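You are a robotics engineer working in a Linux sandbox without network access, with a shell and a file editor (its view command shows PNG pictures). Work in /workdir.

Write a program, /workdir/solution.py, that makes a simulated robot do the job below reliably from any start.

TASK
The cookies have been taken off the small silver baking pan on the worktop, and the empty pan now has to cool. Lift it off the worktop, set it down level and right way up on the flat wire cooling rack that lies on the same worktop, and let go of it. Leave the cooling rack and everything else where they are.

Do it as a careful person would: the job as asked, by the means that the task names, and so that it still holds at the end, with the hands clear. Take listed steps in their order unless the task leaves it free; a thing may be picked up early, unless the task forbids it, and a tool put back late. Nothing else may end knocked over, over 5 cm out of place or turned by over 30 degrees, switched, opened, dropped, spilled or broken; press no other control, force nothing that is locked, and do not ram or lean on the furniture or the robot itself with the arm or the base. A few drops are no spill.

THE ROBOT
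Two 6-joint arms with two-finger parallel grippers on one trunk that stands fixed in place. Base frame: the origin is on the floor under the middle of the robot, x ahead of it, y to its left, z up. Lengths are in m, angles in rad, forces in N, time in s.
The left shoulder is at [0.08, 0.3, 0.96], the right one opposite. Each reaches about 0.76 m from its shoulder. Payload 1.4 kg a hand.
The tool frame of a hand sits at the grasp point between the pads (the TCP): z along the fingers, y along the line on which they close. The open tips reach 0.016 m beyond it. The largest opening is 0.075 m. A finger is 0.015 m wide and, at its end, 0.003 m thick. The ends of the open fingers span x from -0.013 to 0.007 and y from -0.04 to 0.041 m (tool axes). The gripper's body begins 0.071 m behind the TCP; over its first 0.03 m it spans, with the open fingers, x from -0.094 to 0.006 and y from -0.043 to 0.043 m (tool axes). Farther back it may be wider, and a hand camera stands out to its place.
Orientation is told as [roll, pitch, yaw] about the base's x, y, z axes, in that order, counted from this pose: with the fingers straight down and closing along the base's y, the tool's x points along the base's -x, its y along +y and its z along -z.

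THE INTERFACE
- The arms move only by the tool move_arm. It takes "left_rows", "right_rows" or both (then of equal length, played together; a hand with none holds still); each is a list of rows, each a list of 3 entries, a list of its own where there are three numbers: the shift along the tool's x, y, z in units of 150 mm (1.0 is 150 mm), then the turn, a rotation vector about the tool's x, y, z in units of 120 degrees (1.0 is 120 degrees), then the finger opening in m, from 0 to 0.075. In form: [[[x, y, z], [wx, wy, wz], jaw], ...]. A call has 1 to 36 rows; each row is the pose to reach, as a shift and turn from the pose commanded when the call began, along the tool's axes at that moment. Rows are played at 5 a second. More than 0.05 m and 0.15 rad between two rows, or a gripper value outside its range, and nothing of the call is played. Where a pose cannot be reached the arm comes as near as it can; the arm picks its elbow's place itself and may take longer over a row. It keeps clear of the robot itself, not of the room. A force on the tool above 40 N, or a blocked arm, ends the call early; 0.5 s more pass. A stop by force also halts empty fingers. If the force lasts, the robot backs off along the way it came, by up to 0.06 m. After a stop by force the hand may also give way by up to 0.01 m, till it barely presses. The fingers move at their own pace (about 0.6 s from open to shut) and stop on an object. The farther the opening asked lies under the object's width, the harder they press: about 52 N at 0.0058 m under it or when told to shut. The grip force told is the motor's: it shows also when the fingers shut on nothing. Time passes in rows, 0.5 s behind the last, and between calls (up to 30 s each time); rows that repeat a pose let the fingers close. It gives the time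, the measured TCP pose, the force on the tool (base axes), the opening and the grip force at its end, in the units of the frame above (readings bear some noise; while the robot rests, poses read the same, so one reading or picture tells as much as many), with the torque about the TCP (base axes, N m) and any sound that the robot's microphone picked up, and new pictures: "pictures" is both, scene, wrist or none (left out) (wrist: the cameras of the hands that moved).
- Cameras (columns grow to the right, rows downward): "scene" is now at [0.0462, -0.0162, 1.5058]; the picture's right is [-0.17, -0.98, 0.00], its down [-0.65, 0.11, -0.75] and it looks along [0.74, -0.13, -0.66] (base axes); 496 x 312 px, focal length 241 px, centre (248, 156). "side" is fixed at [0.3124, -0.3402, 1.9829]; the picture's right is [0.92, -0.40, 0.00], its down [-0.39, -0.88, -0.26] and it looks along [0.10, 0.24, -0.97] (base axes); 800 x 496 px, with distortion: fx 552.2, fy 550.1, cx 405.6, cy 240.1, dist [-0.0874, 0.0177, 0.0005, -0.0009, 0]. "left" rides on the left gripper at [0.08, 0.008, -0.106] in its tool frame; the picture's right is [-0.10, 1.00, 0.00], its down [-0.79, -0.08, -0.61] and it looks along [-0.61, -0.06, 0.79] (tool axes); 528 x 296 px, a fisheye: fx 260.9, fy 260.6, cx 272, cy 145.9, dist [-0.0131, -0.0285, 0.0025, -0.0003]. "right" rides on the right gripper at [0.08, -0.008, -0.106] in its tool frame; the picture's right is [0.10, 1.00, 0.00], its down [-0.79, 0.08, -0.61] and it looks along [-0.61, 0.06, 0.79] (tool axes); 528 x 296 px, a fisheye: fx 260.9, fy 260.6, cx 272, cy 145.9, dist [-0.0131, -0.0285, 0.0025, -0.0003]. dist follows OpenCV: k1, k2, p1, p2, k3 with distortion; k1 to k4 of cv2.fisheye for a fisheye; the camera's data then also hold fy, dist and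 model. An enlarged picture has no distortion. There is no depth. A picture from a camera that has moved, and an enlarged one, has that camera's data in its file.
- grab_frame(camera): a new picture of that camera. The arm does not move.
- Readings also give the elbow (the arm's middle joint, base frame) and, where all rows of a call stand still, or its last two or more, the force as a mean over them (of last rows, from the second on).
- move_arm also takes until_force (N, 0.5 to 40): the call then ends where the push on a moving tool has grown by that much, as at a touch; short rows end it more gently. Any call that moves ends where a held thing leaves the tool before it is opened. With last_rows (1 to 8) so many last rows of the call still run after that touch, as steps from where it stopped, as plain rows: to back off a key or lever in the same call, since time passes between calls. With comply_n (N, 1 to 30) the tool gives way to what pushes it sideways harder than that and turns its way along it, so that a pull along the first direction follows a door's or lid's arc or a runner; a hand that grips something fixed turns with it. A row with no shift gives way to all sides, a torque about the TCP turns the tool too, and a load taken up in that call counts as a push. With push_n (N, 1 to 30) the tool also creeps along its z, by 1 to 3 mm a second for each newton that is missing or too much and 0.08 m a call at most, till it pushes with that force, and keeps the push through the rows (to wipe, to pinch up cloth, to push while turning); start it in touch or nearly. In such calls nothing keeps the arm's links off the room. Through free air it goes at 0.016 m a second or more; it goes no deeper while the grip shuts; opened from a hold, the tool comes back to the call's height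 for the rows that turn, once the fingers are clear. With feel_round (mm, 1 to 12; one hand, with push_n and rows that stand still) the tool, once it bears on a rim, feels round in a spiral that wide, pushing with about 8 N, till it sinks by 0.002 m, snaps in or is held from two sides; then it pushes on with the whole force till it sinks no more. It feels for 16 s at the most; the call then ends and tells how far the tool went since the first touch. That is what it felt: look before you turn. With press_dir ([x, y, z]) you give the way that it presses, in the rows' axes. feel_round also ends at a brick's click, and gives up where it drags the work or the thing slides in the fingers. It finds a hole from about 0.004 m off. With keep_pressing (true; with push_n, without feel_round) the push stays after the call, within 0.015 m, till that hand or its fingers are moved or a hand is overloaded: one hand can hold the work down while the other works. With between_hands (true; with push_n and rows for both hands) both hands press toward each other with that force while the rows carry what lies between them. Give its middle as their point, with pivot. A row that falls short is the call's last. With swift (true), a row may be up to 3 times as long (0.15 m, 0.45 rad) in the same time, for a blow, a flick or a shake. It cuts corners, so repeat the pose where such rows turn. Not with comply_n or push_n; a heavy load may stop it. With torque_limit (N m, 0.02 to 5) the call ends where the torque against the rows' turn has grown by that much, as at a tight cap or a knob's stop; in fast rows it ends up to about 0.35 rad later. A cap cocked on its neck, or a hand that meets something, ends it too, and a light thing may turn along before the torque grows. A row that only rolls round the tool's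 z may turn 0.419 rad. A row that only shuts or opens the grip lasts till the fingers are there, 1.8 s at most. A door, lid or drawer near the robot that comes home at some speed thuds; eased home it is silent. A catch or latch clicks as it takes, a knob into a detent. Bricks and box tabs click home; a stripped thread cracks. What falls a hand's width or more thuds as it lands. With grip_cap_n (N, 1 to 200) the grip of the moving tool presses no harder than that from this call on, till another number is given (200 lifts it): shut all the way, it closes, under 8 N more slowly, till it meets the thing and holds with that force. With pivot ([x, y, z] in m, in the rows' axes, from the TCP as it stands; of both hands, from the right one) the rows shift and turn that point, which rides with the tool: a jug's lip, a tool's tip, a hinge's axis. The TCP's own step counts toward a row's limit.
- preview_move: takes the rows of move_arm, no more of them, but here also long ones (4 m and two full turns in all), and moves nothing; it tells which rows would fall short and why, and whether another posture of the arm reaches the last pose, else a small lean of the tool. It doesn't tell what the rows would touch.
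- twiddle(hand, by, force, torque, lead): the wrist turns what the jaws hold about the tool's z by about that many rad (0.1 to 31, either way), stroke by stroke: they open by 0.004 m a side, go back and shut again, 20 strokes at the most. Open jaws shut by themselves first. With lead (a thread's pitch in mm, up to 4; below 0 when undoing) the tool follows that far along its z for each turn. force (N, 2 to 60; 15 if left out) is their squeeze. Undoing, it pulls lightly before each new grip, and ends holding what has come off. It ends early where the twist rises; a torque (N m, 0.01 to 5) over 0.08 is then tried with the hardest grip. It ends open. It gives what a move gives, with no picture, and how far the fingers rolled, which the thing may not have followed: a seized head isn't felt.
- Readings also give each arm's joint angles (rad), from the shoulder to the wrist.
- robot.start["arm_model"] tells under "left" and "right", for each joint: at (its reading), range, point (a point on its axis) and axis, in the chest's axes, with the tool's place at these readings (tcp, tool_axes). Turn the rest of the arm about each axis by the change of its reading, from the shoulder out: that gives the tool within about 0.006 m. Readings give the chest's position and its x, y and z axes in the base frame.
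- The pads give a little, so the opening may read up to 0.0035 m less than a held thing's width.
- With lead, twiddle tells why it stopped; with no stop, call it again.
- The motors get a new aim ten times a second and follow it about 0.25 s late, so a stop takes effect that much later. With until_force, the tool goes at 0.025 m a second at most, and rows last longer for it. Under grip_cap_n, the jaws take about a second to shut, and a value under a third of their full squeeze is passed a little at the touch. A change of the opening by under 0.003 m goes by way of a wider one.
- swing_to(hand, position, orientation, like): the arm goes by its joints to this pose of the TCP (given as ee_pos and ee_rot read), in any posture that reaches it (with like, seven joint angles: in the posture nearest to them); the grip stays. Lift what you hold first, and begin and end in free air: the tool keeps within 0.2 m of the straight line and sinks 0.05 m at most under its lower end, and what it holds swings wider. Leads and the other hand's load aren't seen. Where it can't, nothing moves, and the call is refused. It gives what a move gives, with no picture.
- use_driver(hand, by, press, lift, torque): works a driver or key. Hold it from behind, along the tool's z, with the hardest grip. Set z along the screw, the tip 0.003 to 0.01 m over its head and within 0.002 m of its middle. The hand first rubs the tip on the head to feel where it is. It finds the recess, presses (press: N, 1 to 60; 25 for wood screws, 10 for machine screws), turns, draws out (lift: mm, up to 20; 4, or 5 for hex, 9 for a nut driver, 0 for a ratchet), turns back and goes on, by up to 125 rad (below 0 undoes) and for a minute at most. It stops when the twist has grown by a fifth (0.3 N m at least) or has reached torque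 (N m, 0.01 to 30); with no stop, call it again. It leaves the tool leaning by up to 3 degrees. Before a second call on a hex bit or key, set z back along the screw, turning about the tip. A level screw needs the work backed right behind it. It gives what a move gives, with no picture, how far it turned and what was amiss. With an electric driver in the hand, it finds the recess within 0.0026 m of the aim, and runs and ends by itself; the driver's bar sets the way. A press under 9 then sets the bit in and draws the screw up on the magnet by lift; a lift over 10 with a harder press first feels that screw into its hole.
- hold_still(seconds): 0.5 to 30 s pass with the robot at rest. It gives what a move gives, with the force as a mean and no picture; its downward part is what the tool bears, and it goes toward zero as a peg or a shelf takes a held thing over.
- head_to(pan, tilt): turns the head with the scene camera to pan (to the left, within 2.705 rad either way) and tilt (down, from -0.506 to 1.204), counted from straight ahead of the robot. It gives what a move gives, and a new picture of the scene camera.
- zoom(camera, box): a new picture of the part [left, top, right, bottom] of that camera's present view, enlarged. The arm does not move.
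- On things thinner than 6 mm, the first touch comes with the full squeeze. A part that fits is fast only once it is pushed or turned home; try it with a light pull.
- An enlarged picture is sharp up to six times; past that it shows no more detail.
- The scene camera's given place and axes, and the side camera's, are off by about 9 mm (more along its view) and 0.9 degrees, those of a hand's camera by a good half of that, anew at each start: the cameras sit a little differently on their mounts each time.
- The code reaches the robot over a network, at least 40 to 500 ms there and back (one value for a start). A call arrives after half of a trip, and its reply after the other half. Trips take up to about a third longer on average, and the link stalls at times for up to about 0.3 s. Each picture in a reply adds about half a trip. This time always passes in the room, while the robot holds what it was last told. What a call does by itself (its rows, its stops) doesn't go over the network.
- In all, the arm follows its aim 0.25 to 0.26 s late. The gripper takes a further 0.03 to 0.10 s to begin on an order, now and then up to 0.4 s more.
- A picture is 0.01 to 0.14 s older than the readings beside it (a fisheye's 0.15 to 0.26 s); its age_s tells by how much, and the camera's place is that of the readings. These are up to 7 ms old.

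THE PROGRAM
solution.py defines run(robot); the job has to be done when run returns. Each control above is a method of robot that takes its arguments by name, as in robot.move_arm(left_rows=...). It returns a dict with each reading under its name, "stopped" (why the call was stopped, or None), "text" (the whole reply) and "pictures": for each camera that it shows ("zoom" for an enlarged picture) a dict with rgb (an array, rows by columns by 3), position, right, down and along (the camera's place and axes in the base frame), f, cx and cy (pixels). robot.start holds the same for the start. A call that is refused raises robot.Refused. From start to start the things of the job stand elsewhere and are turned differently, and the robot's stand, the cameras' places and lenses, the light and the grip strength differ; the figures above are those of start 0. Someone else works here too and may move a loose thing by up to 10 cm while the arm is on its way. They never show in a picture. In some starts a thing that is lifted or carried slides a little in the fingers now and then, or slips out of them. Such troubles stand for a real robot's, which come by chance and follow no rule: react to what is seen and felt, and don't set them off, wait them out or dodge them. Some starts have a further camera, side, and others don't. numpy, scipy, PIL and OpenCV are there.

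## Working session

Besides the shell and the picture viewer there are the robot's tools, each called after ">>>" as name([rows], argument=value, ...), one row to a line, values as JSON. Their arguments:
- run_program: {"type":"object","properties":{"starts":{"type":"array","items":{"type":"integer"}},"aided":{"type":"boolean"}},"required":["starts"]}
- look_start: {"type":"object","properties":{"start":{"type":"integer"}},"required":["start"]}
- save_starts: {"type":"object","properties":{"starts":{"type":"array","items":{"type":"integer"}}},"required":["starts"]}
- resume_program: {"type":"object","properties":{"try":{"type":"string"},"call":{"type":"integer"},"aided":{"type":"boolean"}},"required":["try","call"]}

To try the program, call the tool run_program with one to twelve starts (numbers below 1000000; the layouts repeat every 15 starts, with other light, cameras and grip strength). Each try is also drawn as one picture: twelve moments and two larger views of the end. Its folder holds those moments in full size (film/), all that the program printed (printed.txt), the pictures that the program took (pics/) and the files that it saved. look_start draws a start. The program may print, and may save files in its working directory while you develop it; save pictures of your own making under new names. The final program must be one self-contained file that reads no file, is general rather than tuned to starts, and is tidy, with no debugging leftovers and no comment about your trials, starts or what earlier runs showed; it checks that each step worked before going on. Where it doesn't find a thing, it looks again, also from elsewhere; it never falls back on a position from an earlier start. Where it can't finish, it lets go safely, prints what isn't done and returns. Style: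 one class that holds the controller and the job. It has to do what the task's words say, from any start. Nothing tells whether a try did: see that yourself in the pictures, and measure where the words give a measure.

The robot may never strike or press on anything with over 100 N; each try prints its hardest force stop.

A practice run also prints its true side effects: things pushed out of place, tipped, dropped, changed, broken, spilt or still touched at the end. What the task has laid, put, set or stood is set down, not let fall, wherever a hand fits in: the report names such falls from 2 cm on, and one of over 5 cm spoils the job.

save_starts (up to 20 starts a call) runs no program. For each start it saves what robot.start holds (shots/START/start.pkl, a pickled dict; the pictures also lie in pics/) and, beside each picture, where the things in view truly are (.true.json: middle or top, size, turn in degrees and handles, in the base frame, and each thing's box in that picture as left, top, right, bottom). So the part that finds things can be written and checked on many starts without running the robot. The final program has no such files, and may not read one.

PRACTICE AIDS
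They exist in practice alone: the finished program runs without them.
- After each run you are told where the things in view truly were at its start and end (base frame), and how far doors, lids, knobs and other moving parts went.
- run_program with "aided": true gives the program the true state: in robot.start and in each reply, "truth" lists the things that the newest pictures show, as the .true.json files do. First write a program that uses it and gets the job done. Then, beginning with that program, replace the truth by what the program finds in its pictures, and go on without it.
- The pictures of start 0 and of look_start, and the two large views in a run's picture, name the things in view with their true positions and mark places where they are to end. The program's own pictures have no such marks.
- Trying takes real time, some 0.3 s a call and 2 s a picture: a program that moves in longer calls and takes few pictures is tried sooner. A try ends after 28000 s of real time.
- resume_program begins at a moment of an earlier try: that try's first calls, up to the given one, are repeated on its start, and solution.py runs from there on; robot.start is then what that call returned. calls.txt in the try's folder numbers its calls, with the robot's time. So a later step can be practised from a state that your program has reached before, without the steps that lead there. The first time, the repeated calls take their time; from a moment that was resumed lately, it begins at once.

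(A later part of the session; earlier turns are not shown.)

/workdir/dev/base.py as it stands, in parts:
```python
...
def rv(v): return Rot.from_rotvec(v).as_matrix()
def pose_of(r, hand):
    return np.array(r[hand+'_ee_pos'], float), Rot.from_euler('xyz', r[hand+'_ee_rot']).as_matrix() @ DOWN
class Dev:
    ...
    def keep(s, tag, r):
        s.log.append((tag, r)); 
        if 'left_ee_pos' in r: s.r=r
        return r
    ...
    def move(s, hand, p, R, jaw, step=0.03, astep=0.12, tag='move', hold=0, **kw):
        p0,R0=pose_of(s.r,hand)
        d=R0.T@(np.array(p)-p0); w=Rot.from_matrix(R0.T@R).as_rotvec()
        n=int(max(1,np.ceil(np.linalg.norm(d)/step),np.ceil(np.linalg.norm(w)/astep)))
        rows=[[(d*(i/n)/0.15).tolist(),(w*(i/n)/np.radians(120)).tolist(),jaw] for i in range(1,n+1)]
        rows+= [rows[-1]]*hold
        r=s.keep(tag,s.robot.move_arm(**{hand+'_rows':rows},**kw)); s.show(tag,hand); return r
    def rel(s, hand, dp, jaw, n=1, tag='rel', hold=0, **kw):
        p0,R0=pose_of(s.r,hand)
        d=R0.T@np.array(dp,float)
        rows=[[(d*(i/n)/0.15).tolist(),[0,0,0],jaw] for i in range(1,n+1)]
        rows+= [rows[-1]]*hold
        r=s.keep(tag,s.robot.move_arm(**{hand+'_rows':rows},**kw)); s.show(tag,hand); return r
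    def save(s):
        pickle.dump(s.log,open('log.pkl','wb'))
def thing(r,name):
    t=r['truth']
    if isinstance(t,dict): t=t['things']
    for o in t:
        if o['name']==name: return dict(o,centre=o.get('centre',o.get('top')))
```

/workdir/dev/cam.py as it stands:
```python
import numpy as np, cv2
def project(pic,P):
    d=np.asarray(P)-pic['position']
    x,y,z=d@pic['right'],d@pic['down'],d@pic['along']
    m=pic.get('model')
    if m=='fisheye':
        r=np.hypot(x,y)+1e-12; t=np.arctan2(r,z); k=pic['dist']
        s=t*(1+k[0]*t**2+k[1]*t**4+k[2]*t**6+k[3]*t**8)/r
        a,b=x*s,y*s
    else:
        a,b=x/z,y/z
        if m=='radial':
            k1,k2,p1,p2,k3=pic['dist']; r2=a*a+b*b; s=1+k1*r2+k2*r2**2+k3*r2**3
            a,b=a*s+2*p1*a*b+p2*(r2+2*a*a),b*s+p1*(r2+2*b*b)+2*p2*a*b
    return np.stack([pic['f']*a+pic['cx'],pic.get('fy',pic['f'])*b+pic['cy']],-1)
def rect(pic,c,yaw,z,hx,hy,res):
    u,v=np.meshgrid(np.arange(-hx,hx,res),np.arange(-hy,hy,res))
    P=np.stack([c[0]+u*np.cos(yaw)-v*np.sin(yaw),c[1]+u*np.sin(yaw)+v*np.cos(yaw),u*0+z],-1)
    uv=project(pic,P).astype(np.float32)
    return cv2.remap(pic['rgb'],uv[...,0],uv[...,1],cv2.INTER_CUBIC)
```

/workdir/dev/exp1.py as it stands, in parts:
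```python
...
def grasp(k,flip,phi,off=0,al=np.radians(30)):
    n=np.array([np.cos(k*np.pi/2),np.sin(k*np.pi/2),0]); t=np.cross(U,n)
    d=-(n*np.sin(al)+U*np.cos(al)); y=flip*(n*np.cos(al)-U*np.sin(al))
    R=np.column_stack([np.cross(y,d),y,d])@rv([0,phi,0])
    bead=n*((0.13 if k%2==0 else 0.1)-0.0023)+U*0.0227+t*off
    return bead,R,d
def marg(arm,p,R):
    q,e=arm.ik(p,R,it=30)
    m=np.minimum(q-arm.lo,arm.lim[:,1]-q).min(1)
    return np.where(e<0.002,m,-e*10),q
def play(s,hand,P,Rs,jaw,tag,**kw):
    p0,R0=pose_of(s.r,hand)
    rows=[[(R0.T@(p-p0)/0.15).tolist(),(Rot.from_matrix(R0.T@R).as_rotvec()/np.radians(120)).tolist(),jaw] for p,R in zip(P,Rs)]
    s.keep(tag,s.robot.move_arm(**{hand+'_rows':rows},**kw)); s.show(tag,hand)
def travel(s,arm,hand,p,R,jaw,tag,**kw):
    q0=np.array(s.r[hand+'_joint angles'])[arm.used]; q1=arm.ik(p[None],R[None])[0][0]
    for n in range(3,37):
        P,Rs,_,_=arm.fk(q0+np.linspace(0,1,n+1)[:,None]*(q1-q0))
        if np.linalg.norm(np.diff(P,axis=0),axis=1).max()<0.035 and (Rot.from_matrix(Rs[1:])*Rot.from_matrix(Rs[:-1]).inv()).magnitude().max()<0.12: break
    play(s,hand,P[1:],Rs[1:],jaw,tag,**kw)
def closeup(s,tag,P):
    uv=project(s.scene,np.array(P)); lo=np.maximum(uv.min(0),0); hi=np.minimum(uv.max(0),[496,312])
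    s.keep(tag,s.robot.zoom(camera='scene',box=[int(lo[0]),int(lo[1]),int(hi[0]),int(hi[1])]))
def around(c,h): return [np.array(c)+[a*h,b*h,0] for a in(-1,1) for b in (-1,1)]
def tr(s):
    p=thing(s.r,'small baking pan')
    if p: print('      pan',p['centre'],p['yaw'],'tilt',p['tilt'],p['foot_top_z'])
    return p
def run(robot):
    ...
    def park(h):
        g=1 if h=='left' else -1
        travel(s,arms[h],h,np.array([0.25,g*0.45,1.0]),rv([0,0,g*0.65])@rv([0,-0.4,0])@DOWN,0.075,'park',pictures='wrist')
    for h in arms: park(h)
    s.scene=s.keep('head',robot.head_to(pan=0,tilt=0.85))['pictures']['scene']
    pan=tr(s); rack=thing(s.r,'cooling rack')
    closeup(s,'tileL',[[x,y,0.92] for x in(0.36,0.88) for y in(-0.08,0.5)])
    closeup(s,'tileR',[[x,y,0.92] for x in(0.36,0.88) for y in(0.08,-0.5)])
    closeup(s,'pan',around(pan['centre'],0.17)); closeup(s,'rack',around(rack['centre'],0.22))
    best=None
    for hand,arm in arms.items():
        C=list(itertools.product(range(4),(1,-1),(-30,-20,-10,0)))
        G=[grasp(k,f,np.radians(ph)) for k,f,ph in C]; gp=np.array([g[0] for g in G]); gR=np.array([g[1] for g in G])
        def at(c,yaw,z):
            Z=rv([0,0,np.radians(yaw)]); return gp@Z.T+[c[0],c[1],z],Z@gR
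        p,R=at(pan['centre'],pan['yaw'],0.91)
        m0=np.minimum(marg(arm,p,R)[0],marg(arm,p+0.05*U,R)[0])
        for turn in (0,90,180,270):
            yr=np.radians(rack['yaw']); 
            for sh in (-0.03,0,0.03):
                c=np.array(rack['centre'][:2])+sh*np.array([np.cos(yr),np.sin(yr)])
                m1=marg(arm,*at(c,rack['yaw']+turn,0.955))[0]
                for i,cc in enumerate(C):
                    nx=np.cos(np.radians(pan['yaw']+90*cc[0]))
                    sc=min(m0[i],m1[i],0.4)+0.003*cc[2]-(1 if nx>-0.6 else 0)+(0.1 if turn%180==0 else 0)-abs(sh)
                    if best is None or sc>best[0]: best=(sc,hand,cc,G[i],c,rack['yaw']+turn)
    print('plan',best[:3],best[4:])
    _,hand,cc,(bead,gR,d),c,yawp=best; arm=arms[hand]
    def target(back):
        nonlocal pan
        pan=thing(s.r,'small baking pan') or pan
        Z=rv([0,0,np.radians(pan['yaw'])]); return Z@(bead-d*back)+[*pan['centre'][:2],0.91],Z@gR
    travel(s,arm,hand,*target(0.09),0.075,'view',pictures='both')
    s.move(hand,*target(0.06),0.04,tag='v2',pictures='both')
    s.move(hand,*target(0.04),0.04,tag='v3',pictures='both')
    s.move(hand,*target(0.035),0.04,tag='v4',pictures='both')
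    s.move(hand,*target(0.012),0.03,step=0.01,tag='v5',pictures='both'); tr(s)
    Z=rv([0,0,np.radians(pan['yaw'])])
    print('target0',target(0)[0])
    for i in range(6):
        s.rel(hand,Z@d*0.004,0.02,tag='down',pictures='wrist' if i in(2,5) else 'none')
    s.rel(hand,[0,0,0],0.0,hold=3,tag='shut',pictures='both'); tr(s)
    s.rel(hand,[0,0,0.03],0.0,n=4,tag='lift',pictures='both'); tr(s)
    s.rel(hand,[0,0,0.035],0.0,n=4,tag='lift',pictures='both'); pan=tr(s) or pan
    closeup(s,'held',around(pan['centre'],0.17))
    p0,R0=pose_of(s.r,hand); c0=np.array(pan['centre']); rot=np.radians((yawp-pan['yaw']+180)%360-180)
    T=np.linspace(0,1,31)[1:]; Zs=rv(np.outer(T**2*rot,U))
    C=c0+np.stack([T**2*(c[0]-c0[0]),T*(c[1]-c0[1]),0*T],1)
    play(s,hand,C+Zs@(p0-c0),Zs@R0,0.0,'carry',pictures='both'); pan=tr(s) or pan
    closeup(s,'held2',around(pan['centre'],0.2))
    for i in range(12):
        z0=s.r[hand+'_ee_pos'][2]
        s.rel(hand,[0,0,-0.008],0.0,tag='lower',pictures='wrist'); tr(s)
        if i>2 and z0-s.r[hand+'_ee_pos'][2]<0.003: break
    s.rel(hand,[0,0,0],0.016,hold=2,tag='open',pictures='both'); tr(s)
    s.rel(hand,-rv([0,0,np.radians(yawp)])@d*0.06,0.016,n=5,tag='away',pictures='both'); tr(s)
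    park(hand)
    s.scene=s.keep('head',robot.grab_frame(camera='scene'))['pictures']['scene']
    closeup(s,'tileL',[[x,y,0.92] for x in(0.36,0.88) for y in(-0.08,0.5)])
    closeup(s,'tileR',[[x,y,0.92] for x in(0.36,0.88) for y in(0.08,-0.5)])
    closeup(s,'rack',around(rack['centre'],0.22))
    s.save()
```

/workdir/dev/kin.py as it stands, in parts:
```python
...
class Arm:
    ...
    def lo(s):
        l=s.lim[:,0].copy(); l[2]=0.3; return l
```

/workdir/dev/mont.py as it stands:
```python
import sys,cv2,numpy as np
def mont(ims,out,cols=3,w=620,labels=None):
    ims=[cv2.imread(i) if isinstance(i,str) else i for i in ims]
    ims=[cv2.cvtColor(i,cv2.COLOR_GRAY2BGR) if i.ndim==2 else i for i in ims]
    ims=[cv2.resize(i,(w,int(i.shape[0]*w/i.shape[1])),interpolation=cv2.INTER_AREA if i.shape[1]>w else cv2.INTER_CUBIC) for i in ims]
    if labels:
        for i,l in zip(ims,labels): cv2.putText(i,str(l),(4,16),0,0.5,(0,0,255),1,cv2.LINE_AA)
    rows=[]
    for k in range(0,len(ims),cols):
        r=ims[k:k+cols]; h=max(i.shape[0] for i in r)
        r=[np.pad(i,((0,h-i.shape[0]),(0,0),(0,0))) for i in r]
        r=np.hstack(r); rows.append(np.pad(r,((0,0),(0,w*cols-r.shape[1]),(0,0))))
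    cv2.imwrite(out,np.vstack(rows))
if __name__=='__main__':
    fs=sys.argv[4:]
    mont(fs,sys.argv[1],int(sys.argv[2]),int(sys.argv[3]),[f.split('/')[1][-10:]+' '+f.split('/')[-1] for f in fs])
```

```bash
cd /workdir; cat runs/007_start5/printed.txt
```

```text
park [0.2506, 0.4496, 0.9964] [0.005, -0.394, 0.649] F [0.2, 0.3, -1.7] gap 0.075 gf 0.0 
park [0.2499, -0.4497, 0.9967] [-0.003, -0.391, -0.644] F [1.0, -0.5, -2.3] gap 0.075 gf 0.1 
      pan [0.53, -0.298, 0.922] 89.0 tilt 0 [0.91, 0.935]
plan (0.41000000000000003, 'right', (1, 1, -20)) (array([0.591, 0.077]), 90.0)
view [0.3856, -0.2995, 1.0138] [-0.553, -0.293, 1.714] F [-2.4, 0.0, -0.9] gap 0.075 gf 0.0 
v2 [0.4045, -0.2958, 0.9898] [-0.562, -0.297, 1.738] F [-0.2, -0.5, 1.2] gap 0.04 gf 0.1 
v3 [0.4125, -0.2949, 0.966] [-0.55, -0.302, 1.738] F [0.4, -1.0, 2.2] gap 0.04 gf 0.0 
v4 [0.4151, -0.2955, 0.963] [-0.548, -0.303, 1.736] F [-0.5, 0.1, 1.2] gap 0.04 gf 0.1 
v5 [0.427, -0.2948, 0.9448] [-0.557, -0.302, 1.738] F [-0.2, -1.0, 1.9] gap 0.03 gf 0.0 
      pan [0.53, -0.298, 0.922] 89.0 tilt 0 [0.91, 0.935]
target0 [ 0.43231488 -0.2962949   0.9327    ]
down [0.4287, -0.2949, 0.9411] [-0.555, -0.302, 1.738] F [0.4, -1.2, 1.8] gap 0.02 gf 0.1 
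down [0.431, -0.2949, 0.9378] [-0.555, -0.302, 1.738] F [-1.0, -1.4, 1.9] gap 0.02 gf 0.0 
down [0.4326, -0.2949, 0.936] [-0.558, -0.302, 1.74] F [-2.4, -0.2, 5.8] gap 0.02 gf 0.2 
down [0.4328, -0.2949, 0.9358] [-0.558, -0.302, 1.74] F [-2.4, -1.0, 6.0] gap 0.0201 gf 0.2 
down [0.4329, -0.2949, 0.9355] [-0.559, -0.302, 1.738] F [-6.0, -0.7, 8.6] gap 0.0201 gf 0.4 
down [0.4332, -0.2948, 0.935] [-0.559, -0.302, 1.737] F [-8.9, -1.3, 9.6] gap 0.0201 gf 0.4 
shut [0.4431, -0.2949, 0.9338] [-0.59, -0.302, 1.742] F [-2.6, -0.6, 4.8] gap 0.0074 gf 50.1 
      pan [0.54, -0.294, 0.922] 91.0 tilt 0 [0.91, 0.935]
lift [0.438, -0.2947, 0.9445] [-0.541, -0.311, 1.727] F [-2.8, 0.2, -3.5] gap 0.0074 gf 50.1 
      pan [0.534, -0.293, 0.927] 91.0 tilt 3 [0.909, 0.945]
lift [0.4295, -0.2941, 0.9665] [-0.482, -0.321, 1.711] F [3.2, -0.5, -3.5] gap 0.0073 gf 50.0 
      pan [0.523, -0.293, 0.937] 92.0 tilt 10 [0.907, 0.967]
carry [0.5024, 0.0716, 0.9767] [-0.517, -0.295, 1.677] F [-11.2, -13.2, -6.8] gap 0.0073 gf 50.6 
      pan [0.597, 0.061, 0.946] 88.0 tilt 13 [0.906, 0.985]
lower [0.5074, 0.0727, 0.9723] [-0.538, -0.297, 1.67] F [6.9, 5.2, 4.6] gap 0.0073 gf 49.9 
      pan [0.603, 0.061, 0.943] 87.0 tilt 11 [0.907, 0.979]
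lower [0.5082, 0.0727, 0.97] [-0.55, -0.302, 1.672] F [7.6, 7.0, 4.6] gap 0.0073 gf 49.7 
      pan [0.605, 0.06, 0.942] 87.0 tilt 10 [0.908, 0.976]
lower [0.5106, 0.0734, 0.9665] [-0.564, -0.305, 1.672] F [4.8, 4.0, 4.5] gap 0.0073 gf 50.3 
      pan [0.607, 0.061, 0.941] 87.0 tilt 9 [0.91, 0.971]
lower [0.5126, 0.0746, 0.9623] [-0.58, -0.314, 1.672] F [6.7, 5.8, 4.1] gap 0.0074 gf 49.6 
      pan [0.611, 0.062, 0.94] 86.0 tilt 7 [0.914, 0.965]
lower [0.514, 0.0776, 0.9561] [-0.586, -0.328, 1.677] F [-0.2, -1.5, 2.3] gap 0.0073 gf 49.5 
      pan [0.613, 0.067, 0.939] 87.0 tilt 4 [0.919, 0.96]
lower [0.5156, 0.0805, 0.9484] [-0.597, -0.337, 1.683] F [4.8, 3.1, 1.5] gap 0.0074 gf 50.0 
      pan [0.616, 0.072, 0.936] 89.0 tilt 3 [0.916, 0.955]
lower [0.5161, 0.081, 0.9466] [-0.607, -0.346, 1.686] F [4.8, 5.2, 3.7] gap 0.0074 gf 50.2 
      pan [0.617, 0.073, 0.933] 89.0 tilt 4 [0.911, 0.956]
open [0.5136, 0.0789, 0.94] [-0.595, -0.332, 1.695] F [1.9, 1.1, 0.8] gap 0.0165 gf 0.9 
      pan [0.616, 0.073, 0.933] 89.0 tilt 5 [0.909, 0.957]
away [0.4773, 0.0799, 0.9721] [-0.537, -0.297, 1.7] F [3.0, 2.7, -1.1] gap 0.0164 gf 0.1 
      pan [0.594, 0.074, 0.933] 91.0 tilt 5 [0.909, 0.957]
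park [0.2503, -0.4519, 1.0038] [0.014, -0.413, -0.648] F [3.3, -1.9, 3.6] gap 0.075 gf 0.0 
```

```bash
cd /workdir; ls runs/007_start5/pics/*right.png | tr '\n' ' '; python3 dev/mont.py pics/m0.png 3 560 runs/007_start5/pics/{008,012,015,019,021}_right.png runs/007_start5/pics/022_zoom.png runs/007_start5/pics/{023,032}_right.png runs/007_start5/pics/024_zoom.png
```

```text
runs/007_start5/pics/000_right.png runs/007_start5/pics/002_right.png runs/007_start5/pics/008_right.png runs/007_start5/pics/009_right.png runs/007_start5/pics/010_right.png runs/007_start5/pics/011_right.png runs/007_start5/pics/012_right.png runs/007_start5/pics/015_right.png runs/007_start5/pics/019_right.png runs/007_start5/pics/020_right.png runs/007_start5/pics/021_right.png runs/007_start5/pics/022_right.png runs/007_start5/pics/024_right.png runs/007_start5/pics/026_right.png runs/007_start5/pics/027_right.png runs/007_start5/pics/028_right.png runs/007_start5/pics/029_right.png runs/007_start5/pics/030_right.png runs/007_start5/pics/031_right.png runs/007_start5/pics/033_right.png runs/007_start5/pics/034_right.png runs/007_start5/pics/035_right.png runs/007_start5/pics/036_right.png [ WARN:0@0.029] global loadsave.cpp:275 findDecoder imread_('runs/007_start5/pics/022_zoom.png'): can't open/read file: check file path/integrity
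[ WARN:0@0.029] global loadsave.cpp:275 findDecoder imread_('runs/007_start5/pics/023_right.png'): can't open/read file: check file path/integrity
[ WARN:0@0.029] global loadsave.cpp:275 findDecoder imread_('runs/007_start5/pics/032_right.png'): can't open/read file: check file path/integrity
[ WARN:0@0.029] global loadsave.cpp:275 findDecoder imread_('runs/007_start5/pics/024_zoom.png'): can't open/read file: check file path/integrity
Traceback (most recent call last):
  File "/workdir/dev/mont.py", line 16, in <module>
    mont(fs,sys.argv[1],int(sys.argv[2]),int(sys.argv[3]),[f.split('/')[1][-10:]+' '+f.split('/')[-1] for f in fs])
    ~~~~^^^^^^^^^^^^^^^^^^^^^^^^^^^^^^^^^^^^^^^^^^^^^^^^^^^^^^^^^^^^^^^^^^^^^^^^^^^^^^^^^^^^^^^^^^^^^^^^^^^^^^^^^^^
  File "/workdir/dev/mont.py", line 4, in mont
    ims=[cv2.cvtColor(i,cv2.COLOR_GRAY2BGR) if i.ndim==2 else i for i in ims]
                                               ^^^^^^
AttributeError: 'NoneType' object has no attribute 'ndim'
```

View /workdir/pics/m0.png

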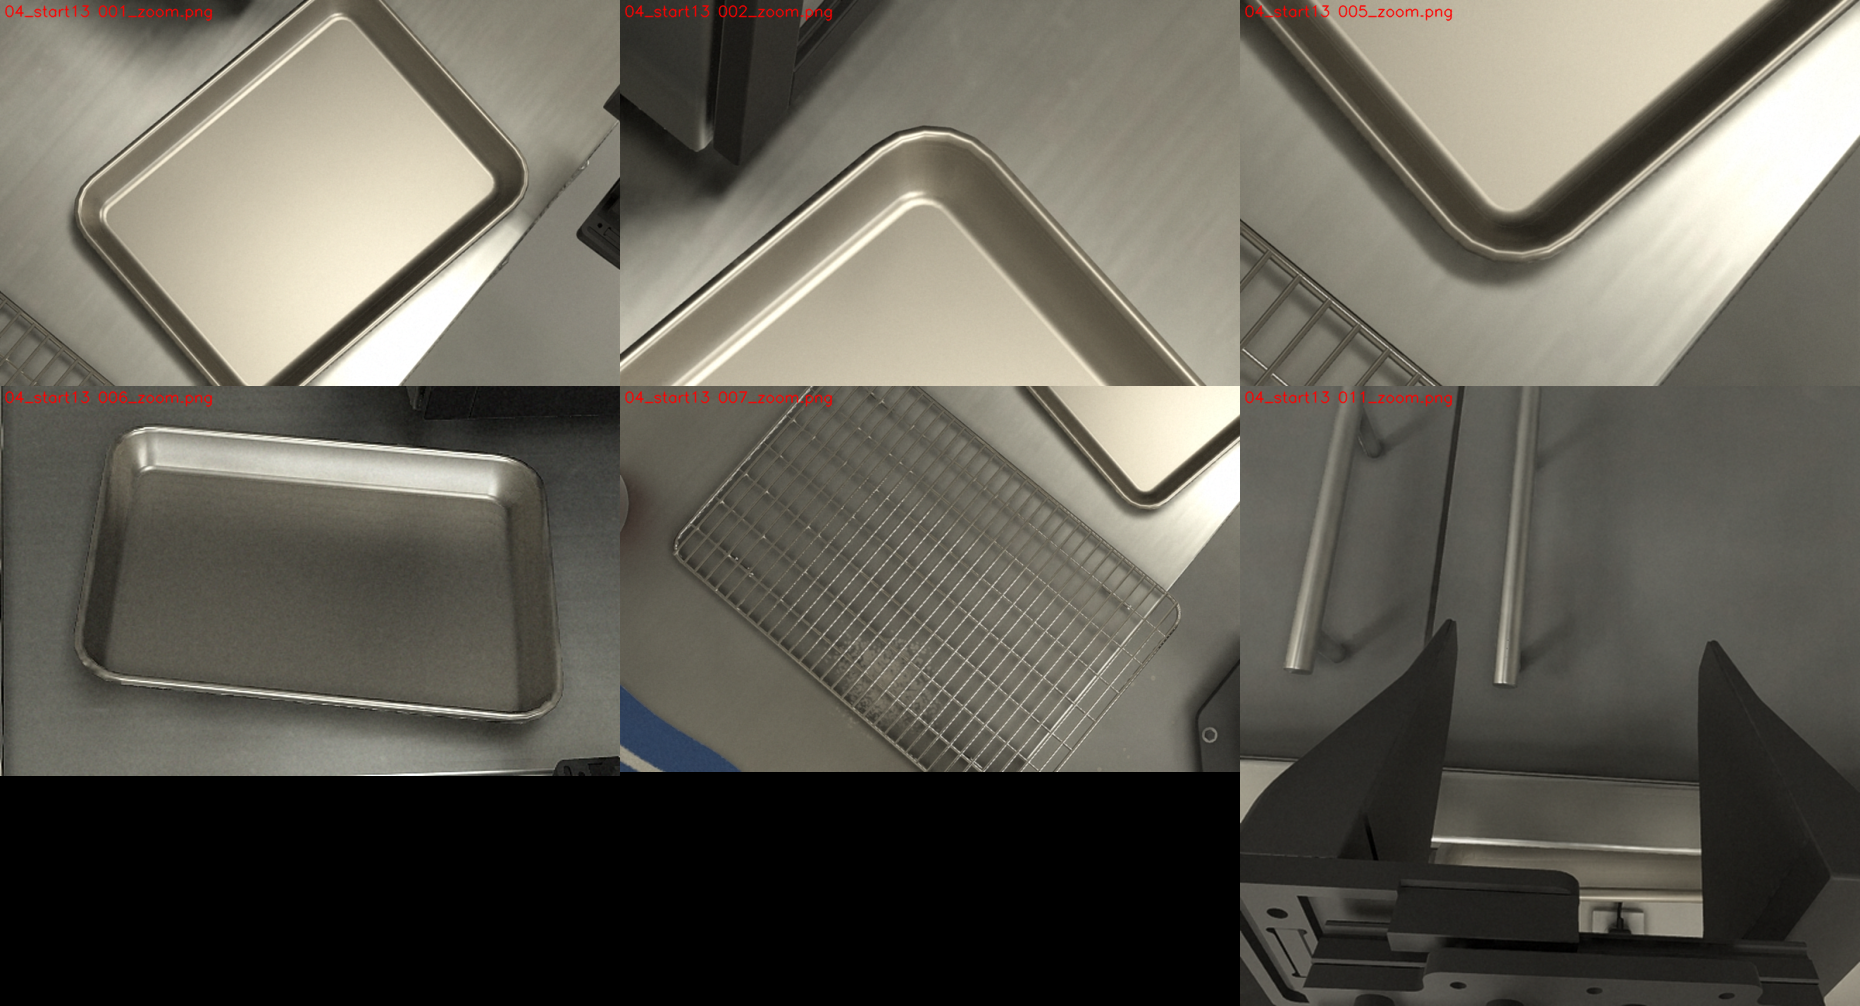

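```bash
cd /workdir; python3 dev/mont.py pics/m0.png 3 528 runs/007_start5/pics/{008,012,019,020,022,024}_right.png
```

```text
(no output)
```

View /workdir/pics/m0.png

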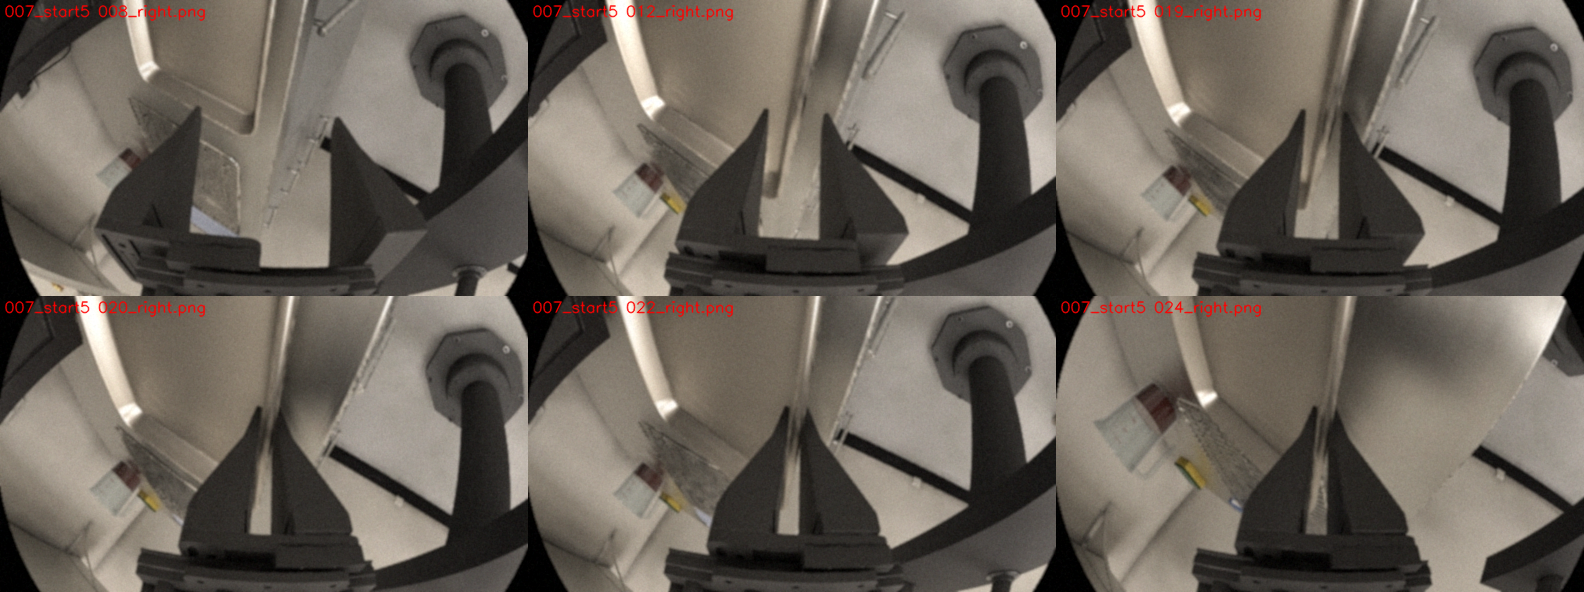

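```bash
cd /workdir
python3 dev/mont.py pics/m0.png 3 528 runs/007_start5/pics/{003_scene,004_zoom,005_zoom,022_scene,023_zoom,025_zoom}.png
```

```text
(no output)
```

View /workdir/pics/m0.png

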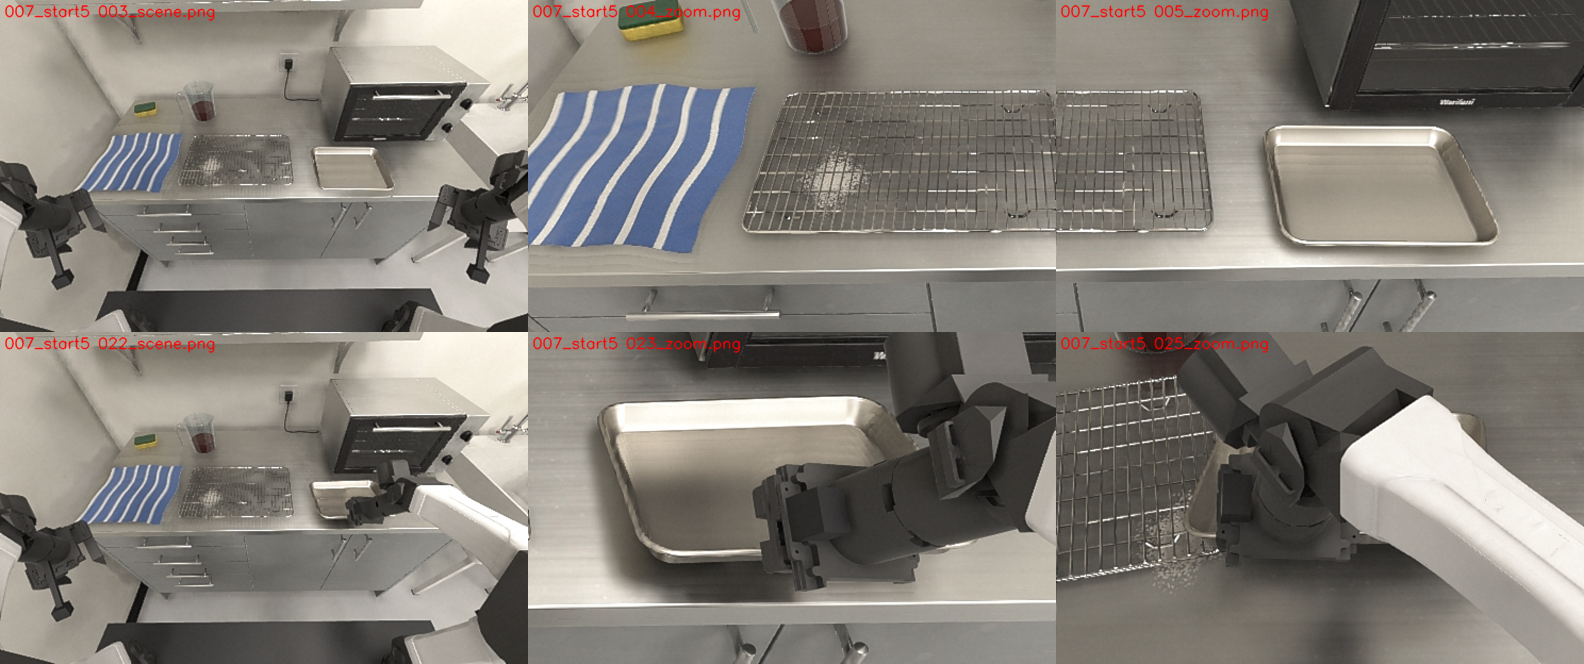

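```bash
cd /workdir; python3 - <<'EOF'
s=open('dev/exp1.py').read()
head=s[:s.index("    best=None")]
head=head.replace("def tr(s):\n    p=thing(s.r,'small baking pan')\n    if p: print(","def tr(s):\n    p=thing(s.r,'small baking pan')\n    if 0: print(")
body='''    best=None
    rng=np.random.default_rng(int(robot.start['pictures']['scene']['f']*10))
    PHI=[(-30,),(-20,-30),(-10,-20),(0,-10,-20)][rng.integers(4)]; SIDE=rng.random()<0.5
    for hand,arm in arms.items():
        C=list(itertools.product(range(4),(1,-1),PHI))
        G=[grasp(k,f,np.radians(ph)) for k,f,ph in C]; gp=np.array([g[0] for g in G]); gR=np.array([g[1] for g in G])
        def at(c,yaw,z):
            Z=rv([0,0,np.radians(yaw)]); return gp@Z.T+[c[0],c[1],z],Z@gR
        p,R=at(pan['centre'],pan['yaw'],0.91)
        m0=np.minimum(marg(arm,p,R)[0],marg(arm,p+0.05*U,R)[0])
        for turn in (0,90,180,270):
            yr=np.radians(rack['yaw']); 
            for sh in (-0.03,0,0.03):
                c=np.array(rack['centre'][:2])+sh*np.array([np.cos(yr),np.sin(yr)])
                m1=marg(arm,*at(c,rack['yaw']+turn,0.955))[0]
                for i,cc in enumerate(C):
                    nx=np.cos(np.radians(pan['yaw']+90*cc[0])); rot=abs((rack['yaw']+turn-pan['yaw']+180)%360-180)
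                    sc=min(m0[i],m1[i],0.4)+0.003*cc[2]-(1 if nx>0.2 or (p[i,0]>0.58 and hand=='right') else 0)+(0.2 if (nx>-0.6)==SIDE else 0)-abs(sh)-(0.5 if rot>45 else 0)
                    if best is None or sc>best[0]: best=(sc,hand,cc,G[i],c,rack['yaw']+turn)
    print('plan',best[:3],best[4:])
    _,hand,cc,(bead,gR,d),c,yawp=best; arm=arms[hand]
    s.keep('plan',dict(hand=hand,cc=cc,bead=bead,gR=gR,d=d))
    def target(back):
        nonlocal pan
        pan=thing(s.r,'small baking pan') or pan
        Z=rv([0,0,np.radians(pan['yaw'])]); return Z@(bead-d*back)+[*pan['centre'][:2],0.91],Z@gR
    def side(tag):
        sp=robot.start['pictures'].get('side')
        if sp is None: return
        uv=project(sp,np.array(around((thing(s.r,'small baking pan') or pan)['centre'],0.16))); lo=np.maximum(uv.min(0),0); hi=np.minimum(uv.max(0),[800,496])
        s.keep('side_'+tag,robot.zoom(camera='side',box=[int(lo[0]),int(lo[1]),int(hi[0]),int(hi[1])]))
    side('flat')
    travel(s,arm,hand,*target(0.09),0.075,'view',pictures='both')
    s.move(hand,*target(0.05),0.075,tag='v2',pictures='wrist')
    s.move(hand,*target(0.04),0.04,tag='v3',pictures='wrist')
    s.move(hand,*target(0.035),0.04,tag='v4',pictures='wrist')
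    s.move(hand,*target(0.012),0.03,step=0.01,tag='v5',pictures='wrist')
    Z=rv([0,0,np.radians(pan['yaw'])]); pf,Rf=pose_of(s.r,hand)
    for i in range(10):
        p0=pose_of(s.r,hand)[0]
        s.rel(hand,Z@d*0.004,0.02,tag='down',pictures='wrist' if i%2 else 'none')
        if i>0 and (pose_of(s.r,hand)[0]-p0)@(Z@d)<0.0012: break
    s.rel(hand,-Z@d*0.004,0.02,tag='ease',pictures='wrist')
    s.rel(hand,[0,0,0],0.0,hold=3,tag='shut',pictures='wrist')
    s.keep('shutzoom',robot.zoom(camera=hand,box=[215,70,315,170]))
    p1=pose_of(s.r,hand)[0]
    n=Z@np.array([np.cos(cc[0]*np.pi/2),np.sin(cc[0]*np.pi/2),0]); up=rv(np.cross(U,n)*np.radians(3))
    for dz in (0.02,0.04,0.055,0.055):
        s.move(hand,p1+U*dz,up@Rf,0.0,step=0.008,astep=0.03,tag='lift',pictures='wrist')
    side('held'); pan=tr(s) or pan
    closeup(s,'held',around(pan['centre'],0.17)); pan=tr(s) or pan
    p0,R0=pose_of(s.r,hand); c0=np.array(pan['centre']); rot=np.radians((yawp-pan['yaw']+180)%360-180)
    if pan['foot_top_z'][0]<0.935:
        s.move(hand,p0+U*(0.945-pan['foot_top_z'][0]),R0,0.0,tag='lift',pictures='wrist'); p0,R0=pose_of(s.r,hand)
    T=np.linspace(0,1,31)[1:]; Zs=rv(np.outer(T**2*rot,U))
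    C=c0+np.stack([T**2*(c[0]-c0[0]),T*(c[1]-c0[1]),0*T],1)
    play(s,hand,C+Zs@(p0-c0),Zs@R0,0.0,'carry',pictures='both'); pan=tr(s) or pan
    side('over'); closeup(s,'held2',around(pan['centre'],0.2))
    for i in range(14):
        z0=s.r[hand+'_ee_pos'][2]
        s.rel(hand,[0,0,-0.008],0.0,tag='lower',pictures='wrist')
        if i>2 and z0-s.r[hand+'_ee_pos'][2]<0.003: break
    s.rel(hand,[0,0,0],0.018,hold=2,tag='open',pictures='wrist')
    s.rel(hand,-rv([0,0,np.radians(yawp)])@d*0.07,0.018,n=5,tag='away',pictures='wrist')
    s.rel(hand,[0,0,0.02],0.075,n=2,hold=1,tag='away',pictures='wrist')
    park(hand)
    s.scene=s.keep('head',robot.grab_frame(camera='scene'))['pictures']['scene']
    closeup(s,'tileL',[[x,y,0.92] for x in(0.36,0.88) for y in(-0.08,0.5)])
    closeup(s,'tileR',[[x,y,0.92] for x in(0.36,0.88) for y in(0.08,-0.5)])
    closeup(s,'rack',around(rack['centre'],0.22))
    s.save()
'''
open('dev/exp2.py','w').write(head+body+"Dev.show=lambda *a: None\n")
EOF
cat dev/base.py dev/cam.py dev/kin.py dev/exp2.py > solution.py
cat > dev/showlog.py <<'EOF'
import sys,pickle,numpy as np
sys.path.insert(0,'dev')
from base import *
for run in sys.argv[1:]:
    L=pickle.load(open(run+'/log.pkl','rb')); pl=[r for t,r in L if t=='plan'][0]; h=pl['hand']; print(run,h,pl['cc'])
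    for t,r in L:
        if t in('v5','down','ease','shut','lift','carry','lower','open','away'):
            p=thing(r,'small baking pan') or {}
            print('%-5s'%t,r[h+'_ee_pos'],r[h+'_ee_rot'],'Fz',r[h+'_force'][2],'g',r[h+'_finger_gap'],'|',p.get('centre'),p.get('yaw'),p.get('tilt'),p.get('foot_top_z'),r['stopped'] or '')
EOF
```

```text
(no output)
```

>>> run_program(starts=[5,8,9,14], aided=true)

```text
start 5: the program ran to its end; ended at 58 s after 48 calls; force stops 0; side effects: none; picture: runs/008_start5/film.png
truly, at the start (base frame, m): small baking pan middle [0.53, -0.298, 0.922], turned 89.0 degrees; cooling rack top [0.591, 0.107, 0.928], turned -90.0 degrees; cooling rack middle [0.591, 0.107, 0.919], turned -90.0 degrees; dish cloth middle [0.602, 0.508, 0.911], its own corners [[0.433, 0.667, 0.911], [0.444, 0.362, 0.912], [0.752, 0.361, 0.911], [0.741, 0.665, 0.911]], 100% lying open; top supply cupboard drawer middle [0.663, 0.378, 0.787], slid to 0.0 (shut 0.0, open 0.475); mini oven door middle [0.667, -0.451, 1.053], turned to -0.0 degrees (shut 0.0, open 88.0); second supply cupboard drawer middle [0.663, 0.378, 0.641], slid to 0.0 (shut 0.0, open 0.475); left supply cupboard cupboard door middle [0.465, -0.118, 0.515], turned to 0.0 degrees (shut 0.0, open 94.0)
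truly, at the end (base frame, m): small baking pan middle [0.61, 0.082, 0.94], turned 93.0 degrees; cooling rack top [0.591, 0.107, 0.928], turned -90.0 degrees; dish cloth middle [0.602, 0.508, 0.911], its own corners [[0.433, 0.667, 0.911], [0.444, 0.362, 0.912], [0.752, 0.361, 0.911], [0.741, 0.665, 0.911]], 100% lying open; mini oven door middle [0.667, -0.451, 1.053], turned to -0.0 degrees (shut 0.0, open 88.0)
truly, parts that move: top supply cupboard drawer slides from 0 (shut) to 475 (open) mm: 0 at the start, 0 to 0 on the way, 0 at the end; mini oven door turns from 0 (shut) to 88 (open) degrees: -0 at the start, -0 to -0 on the way, -0 at the end; second supply cupboard drawer slides from 0 (shut) to 475 (open) mm: 0 at the start, 0 to 0 on the way, 0 at the end; left supply cupboard cupboard door turns from 0 (shut) to 94 (open) degrees: 0 at the start, 0 to 0 on the way, 0 at the end; mini oven timer dial turns from 0 (shut) to 270 (open) degrees: -0 at the start, -0 to -0 on the way, -0 at the end; mini oven temperature dial turns from 0 (shut) to 270 (open) degrees: -0 at the start, -0 to -0 on the way, -0 at the end
plan (0.51, 'right', (1, 1, -20)) (array([0.591, 0.077]), 90.0)

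start 8: the program ran to its end; ended at 57 s after 52 calls; force stops 0; side effects: cooling rack was pushed out of place; picture: runs/008_start8/film.png
truly, at the start (base frame, m): small baking pan middle [0.565, -0.095, 0.922], turned 82.0 degrees; cooling rack top [0.59, 0.238, 0.928], turned 0.0 degrees; cooling rack middle [0.59, 0.238, 0.919], turned 0.0 degrees; mini oven door middle [0.667, -0.351, 1.053], turned to -0.0 degrees (shut 0.0, open 88.0); top supply cupboard drawer middle [0.663, 0.478, 0.787], slid to 0.0 (shut 0.0, open 0.475); right supply cupboard cupboard door middle [0.465, -0.425, 0.515], turned to 0.0 degrees (shut 0.0, open 94.0); dish cloth middle [0.602, 0.608, 0.911], its own corners [[0.433, 0.767, 0.911], [0.444, 0.462, 0.912], [0.752, 0.461, 0.911], [0.741, 0.765, 0.911]], 100% lying open
truly, at the end (base frame, m): small baking pan middle [0.58, 0.224, 0.935], turned 88.0 degrees; cooling rack top [0.545, 0.43, 0.928], turned 29.0 degrees; cooling rack middle [0.545, 0.43, 0.919], turned 29.0 degrees; dish cloth middle [0.59, 0.638, 0.914], its own corners [[0.432, 0.778, 0.911], [0.45, 0.495, 0.911], [0.69, 0.544, 0.911], [0.741, 0.762, 0.911]], 74% lying open; mini oven timer dial middle [0.653, -0.572, 1.004], turned to -0.0 degrees (shut 0.0, open 270.0); mini oven door middle [0.667, -0.351, 1.053], turned to -0.0 degrees (shut 0.0, open 88.0); mini oven temperature dial middle [0.653, -0.572, 1.102], turned to -0.0 degrees (shut 0.0, open 270.0)
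truly, parts that move: mini oven door turns from 0 (shut) to 88 (open) degrees: -0 at the start, -0 to -0 on the way, -0 at the end; top supply cupboard drawer slides from 0 (shut) to 475 (open) mm: 0 at the start, 0 to 0 on the way, 0 at the end; right supply cupboard cupboard door turns from 0 (shut) to 94 (open) degrees: 0 at the start, 0 to 0 on the way, 0 at the end; mini oven timer dial turns from 0 (shut) to 270 (open) degrees: -0 at the start, -0 to -0 on the way, -0 at the end; mini oven temperature dial turns from 0 (shut) to 270 (open) degrees: -0 at the start, -0 to -0 on the way, -0 at the end; left supply cupboard cupboard door turns from 0 (shut) to 94 (open) degrees: 0 at the start, 0 to 0 on the way, 0 at the end; second supply cupboard drawer slides from 0 (shut) to 475 (open) mm: 0 at the start, 0 to 0 on the way, 0 at the end
plan (0.54, 'left', (1, -1, -20)) (array([0.59 , 0.238]), 90.0)

start 9: the program ran to its end; ended at 55 s after 47 calls; force stops 0; side effects: none; picture: runs/008_start9/film.png
truly, at the start (base frame, m): small baking pan middle [0.53, -0.221, 0.922], turned -92.0 degrees; cooling rack top [0.555, 0.184, 0.928], turned 90.0 degrees; cooling rack middle [0.555, 0.184, 0.919], turned 90.0 degrees; dish cloth middle [0.602, 0.558, 0.911], its own corners [[0.433, 0.717, 0.911], [0.444, 0.412, 0.912], [0.752, 0.411, 0.911], [0.741, 0.715, 0.911]], 100% lying open; top supply cupboard drawer middle [0.663, 0.428, 0.787], slid to 0.0 (shut 0.0, open 0.475); mini oven door middle [0.667, -0.401, 1.053], turned to -0.0 degrees (shut 0.0, open 88.0); right supply cupboard cupboard door middle [0.465, -0.475, 0.515], turned to 0.0 degrees (shut 0.0, open 94.0); second supply cupboard drawer middle [0.663,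 0.428, 0.641], slid to 0.0 (shut 0.0, open 0.475)
truly, at the end (base frame, m): small baking pan middle [0.568, 0.155, 0.94], turned -83.0 degrees; cooling rack top [0.555, 0.184, 0.928], turned 90.0 degrees; dish cloth middle [0.602, 0.558, 0.911], its own corners [[0.433, 0.717, 0.911], [0.444, 0.412, 0.912], [0.752, 0.411, 0.911], [0.741, 0.715, 0.911]], 100% lying open; cooling rack middle [0.555, 0.184, 0.919], turned 90.0 degrees; mini oven door middle [0.667, -0.401, 1.053], turned to -0.0 degrees (shut 0.0, open 88.0); mini oven timer dial middle [0.653, -0.622, 1.004], turned to -0.0 degrees (shut 0.0, open 270.0)
truly, parts that move: top supply cupboard drawer slides from 0 (shut) to 475 (open) mm: 0 at the start, 0 to 0 on the way, 0 at the end; mini oven door turns from 0 (shut) to 88 (open) degrees: -0 at the start, -0 to -0 on the way, -0 at the end; right supply cupboard cupboard door turns from 0 (shut) to 94 (open) degrees: 0 at the start, 0 to 0 on the way, 0 at the end; second supply cupboard drawer slides from 0 (shut) to 475 (open) mm: 0 at the start, 0 to 0 on the way, 0 at the end; mini oven timer dial turns from 0 (shut) to 270 (open) degrees: -0 at the start, -0 to -0 on the way, -0 at the end; mini oven temperature dial turns from 0 (shut) to 270 (open) degrees: -0 at the start, -0 to -0 on the way, -0 at the end
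plan (0.48, 'right', (3, 1, -30)) (array([0.555, 0.154]), 270.0)

start 14: the program ran to its end; ended at 75 s after 50 calls; force stops 0; side effects: none; picture: runs/008_start14/film.png
truly, at the start (base frame, m): small baking pan middle [0.534, -0.127, 0.922], turned 149.0 degrees; cooling rack top [0.59, 0.187, 0.928], turned 0.0 degrees; cooling rack middle [0.59, 0.187, 0.919], turned 0.0 degrees; mini oven door middle [0.667, -0.351, 1.053], turned to -0.0 degrees (shut 0.0, open 88.0); top supply cupboard drawer middle [0.663, 0.478, 0.787], slid to 0.0 (shut 0.0, open 0.475); right supply cupboard cupboard door middle [0.465, -0.425, 0.515], turned to 0.0 degrees (shut 0.0, open 94.0); dish cloth middle [0.602, 0.608, 0.911], its own corners [[0.433, 0.767, 0.911], [0.444, 0.462, 0.912], [0.752, 0.461, 0.911], [0.741, 0.765, 0.911]], 100% lying open
truly, at the end (base frame, m): small baking pan middle [0.602, 0.181, 0.94], turned -179.0 degrees; cooling rack top [0.59, 0.187, 0.928], turned 0.0 degrees; dish cloth middle [0.602, 0.608, 0.911], its own corners [[0.433, 0.767, 0.911], [0.444, 0.462, 0.912], [0.752, 0.461, 0.911], [0.741, 0.765, 0.911]], 100% lying open; mini oven timer dial middle [0.653, -0.572, 1.004], turned to -0.0 degrees (shut 0.0, open 270.0); mini oven door middle [0.667, -0.351, 1.053], turned to -0.0 degrees (shut 0.0, open 88.0); mini oven temperature dial middle [0.653, -0.572, 1.102], turned to -0.0 degrees (shut 0.0, open 270.0); cooling rack middle [0.59, 0.187, 0.919], turned 0.0 degrees
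truly, parts that move: mini oven door turns from 0 (shut) to 88 (open) degrees: -0 at the start, -0 to -0 on the way, -0 at the end; top supply cupboard drawer slides from 0 (shut) to 475 (open) mm: 0 at the start, 0 to 0 on the way, 0 at the end; right supply cupboard cupboard door turns from 0 (shut) to 94 (open) degrees: 0 at the start, 0 to 0 on the way, 0 at the end; mini oven timer dial turns from 0 (shut) to 270 (open) degrees: -0 at the start, -0 to -0 on the way, -0 at the end; mini oven temperature dial turns from 0 (shut) to 270 (open) degrees: -0 at the start, -0 to -0 on the way, -0 at the end; left supply cupboard cupboard door turns from 0 (shut) to 94 (open) degrees: 0 at the start, 0 to 0 on the way, 0 at the end
plan (0.4, 'left', (0, -1, 0)) (array([0.59 , 0.187]), 180.0)
```

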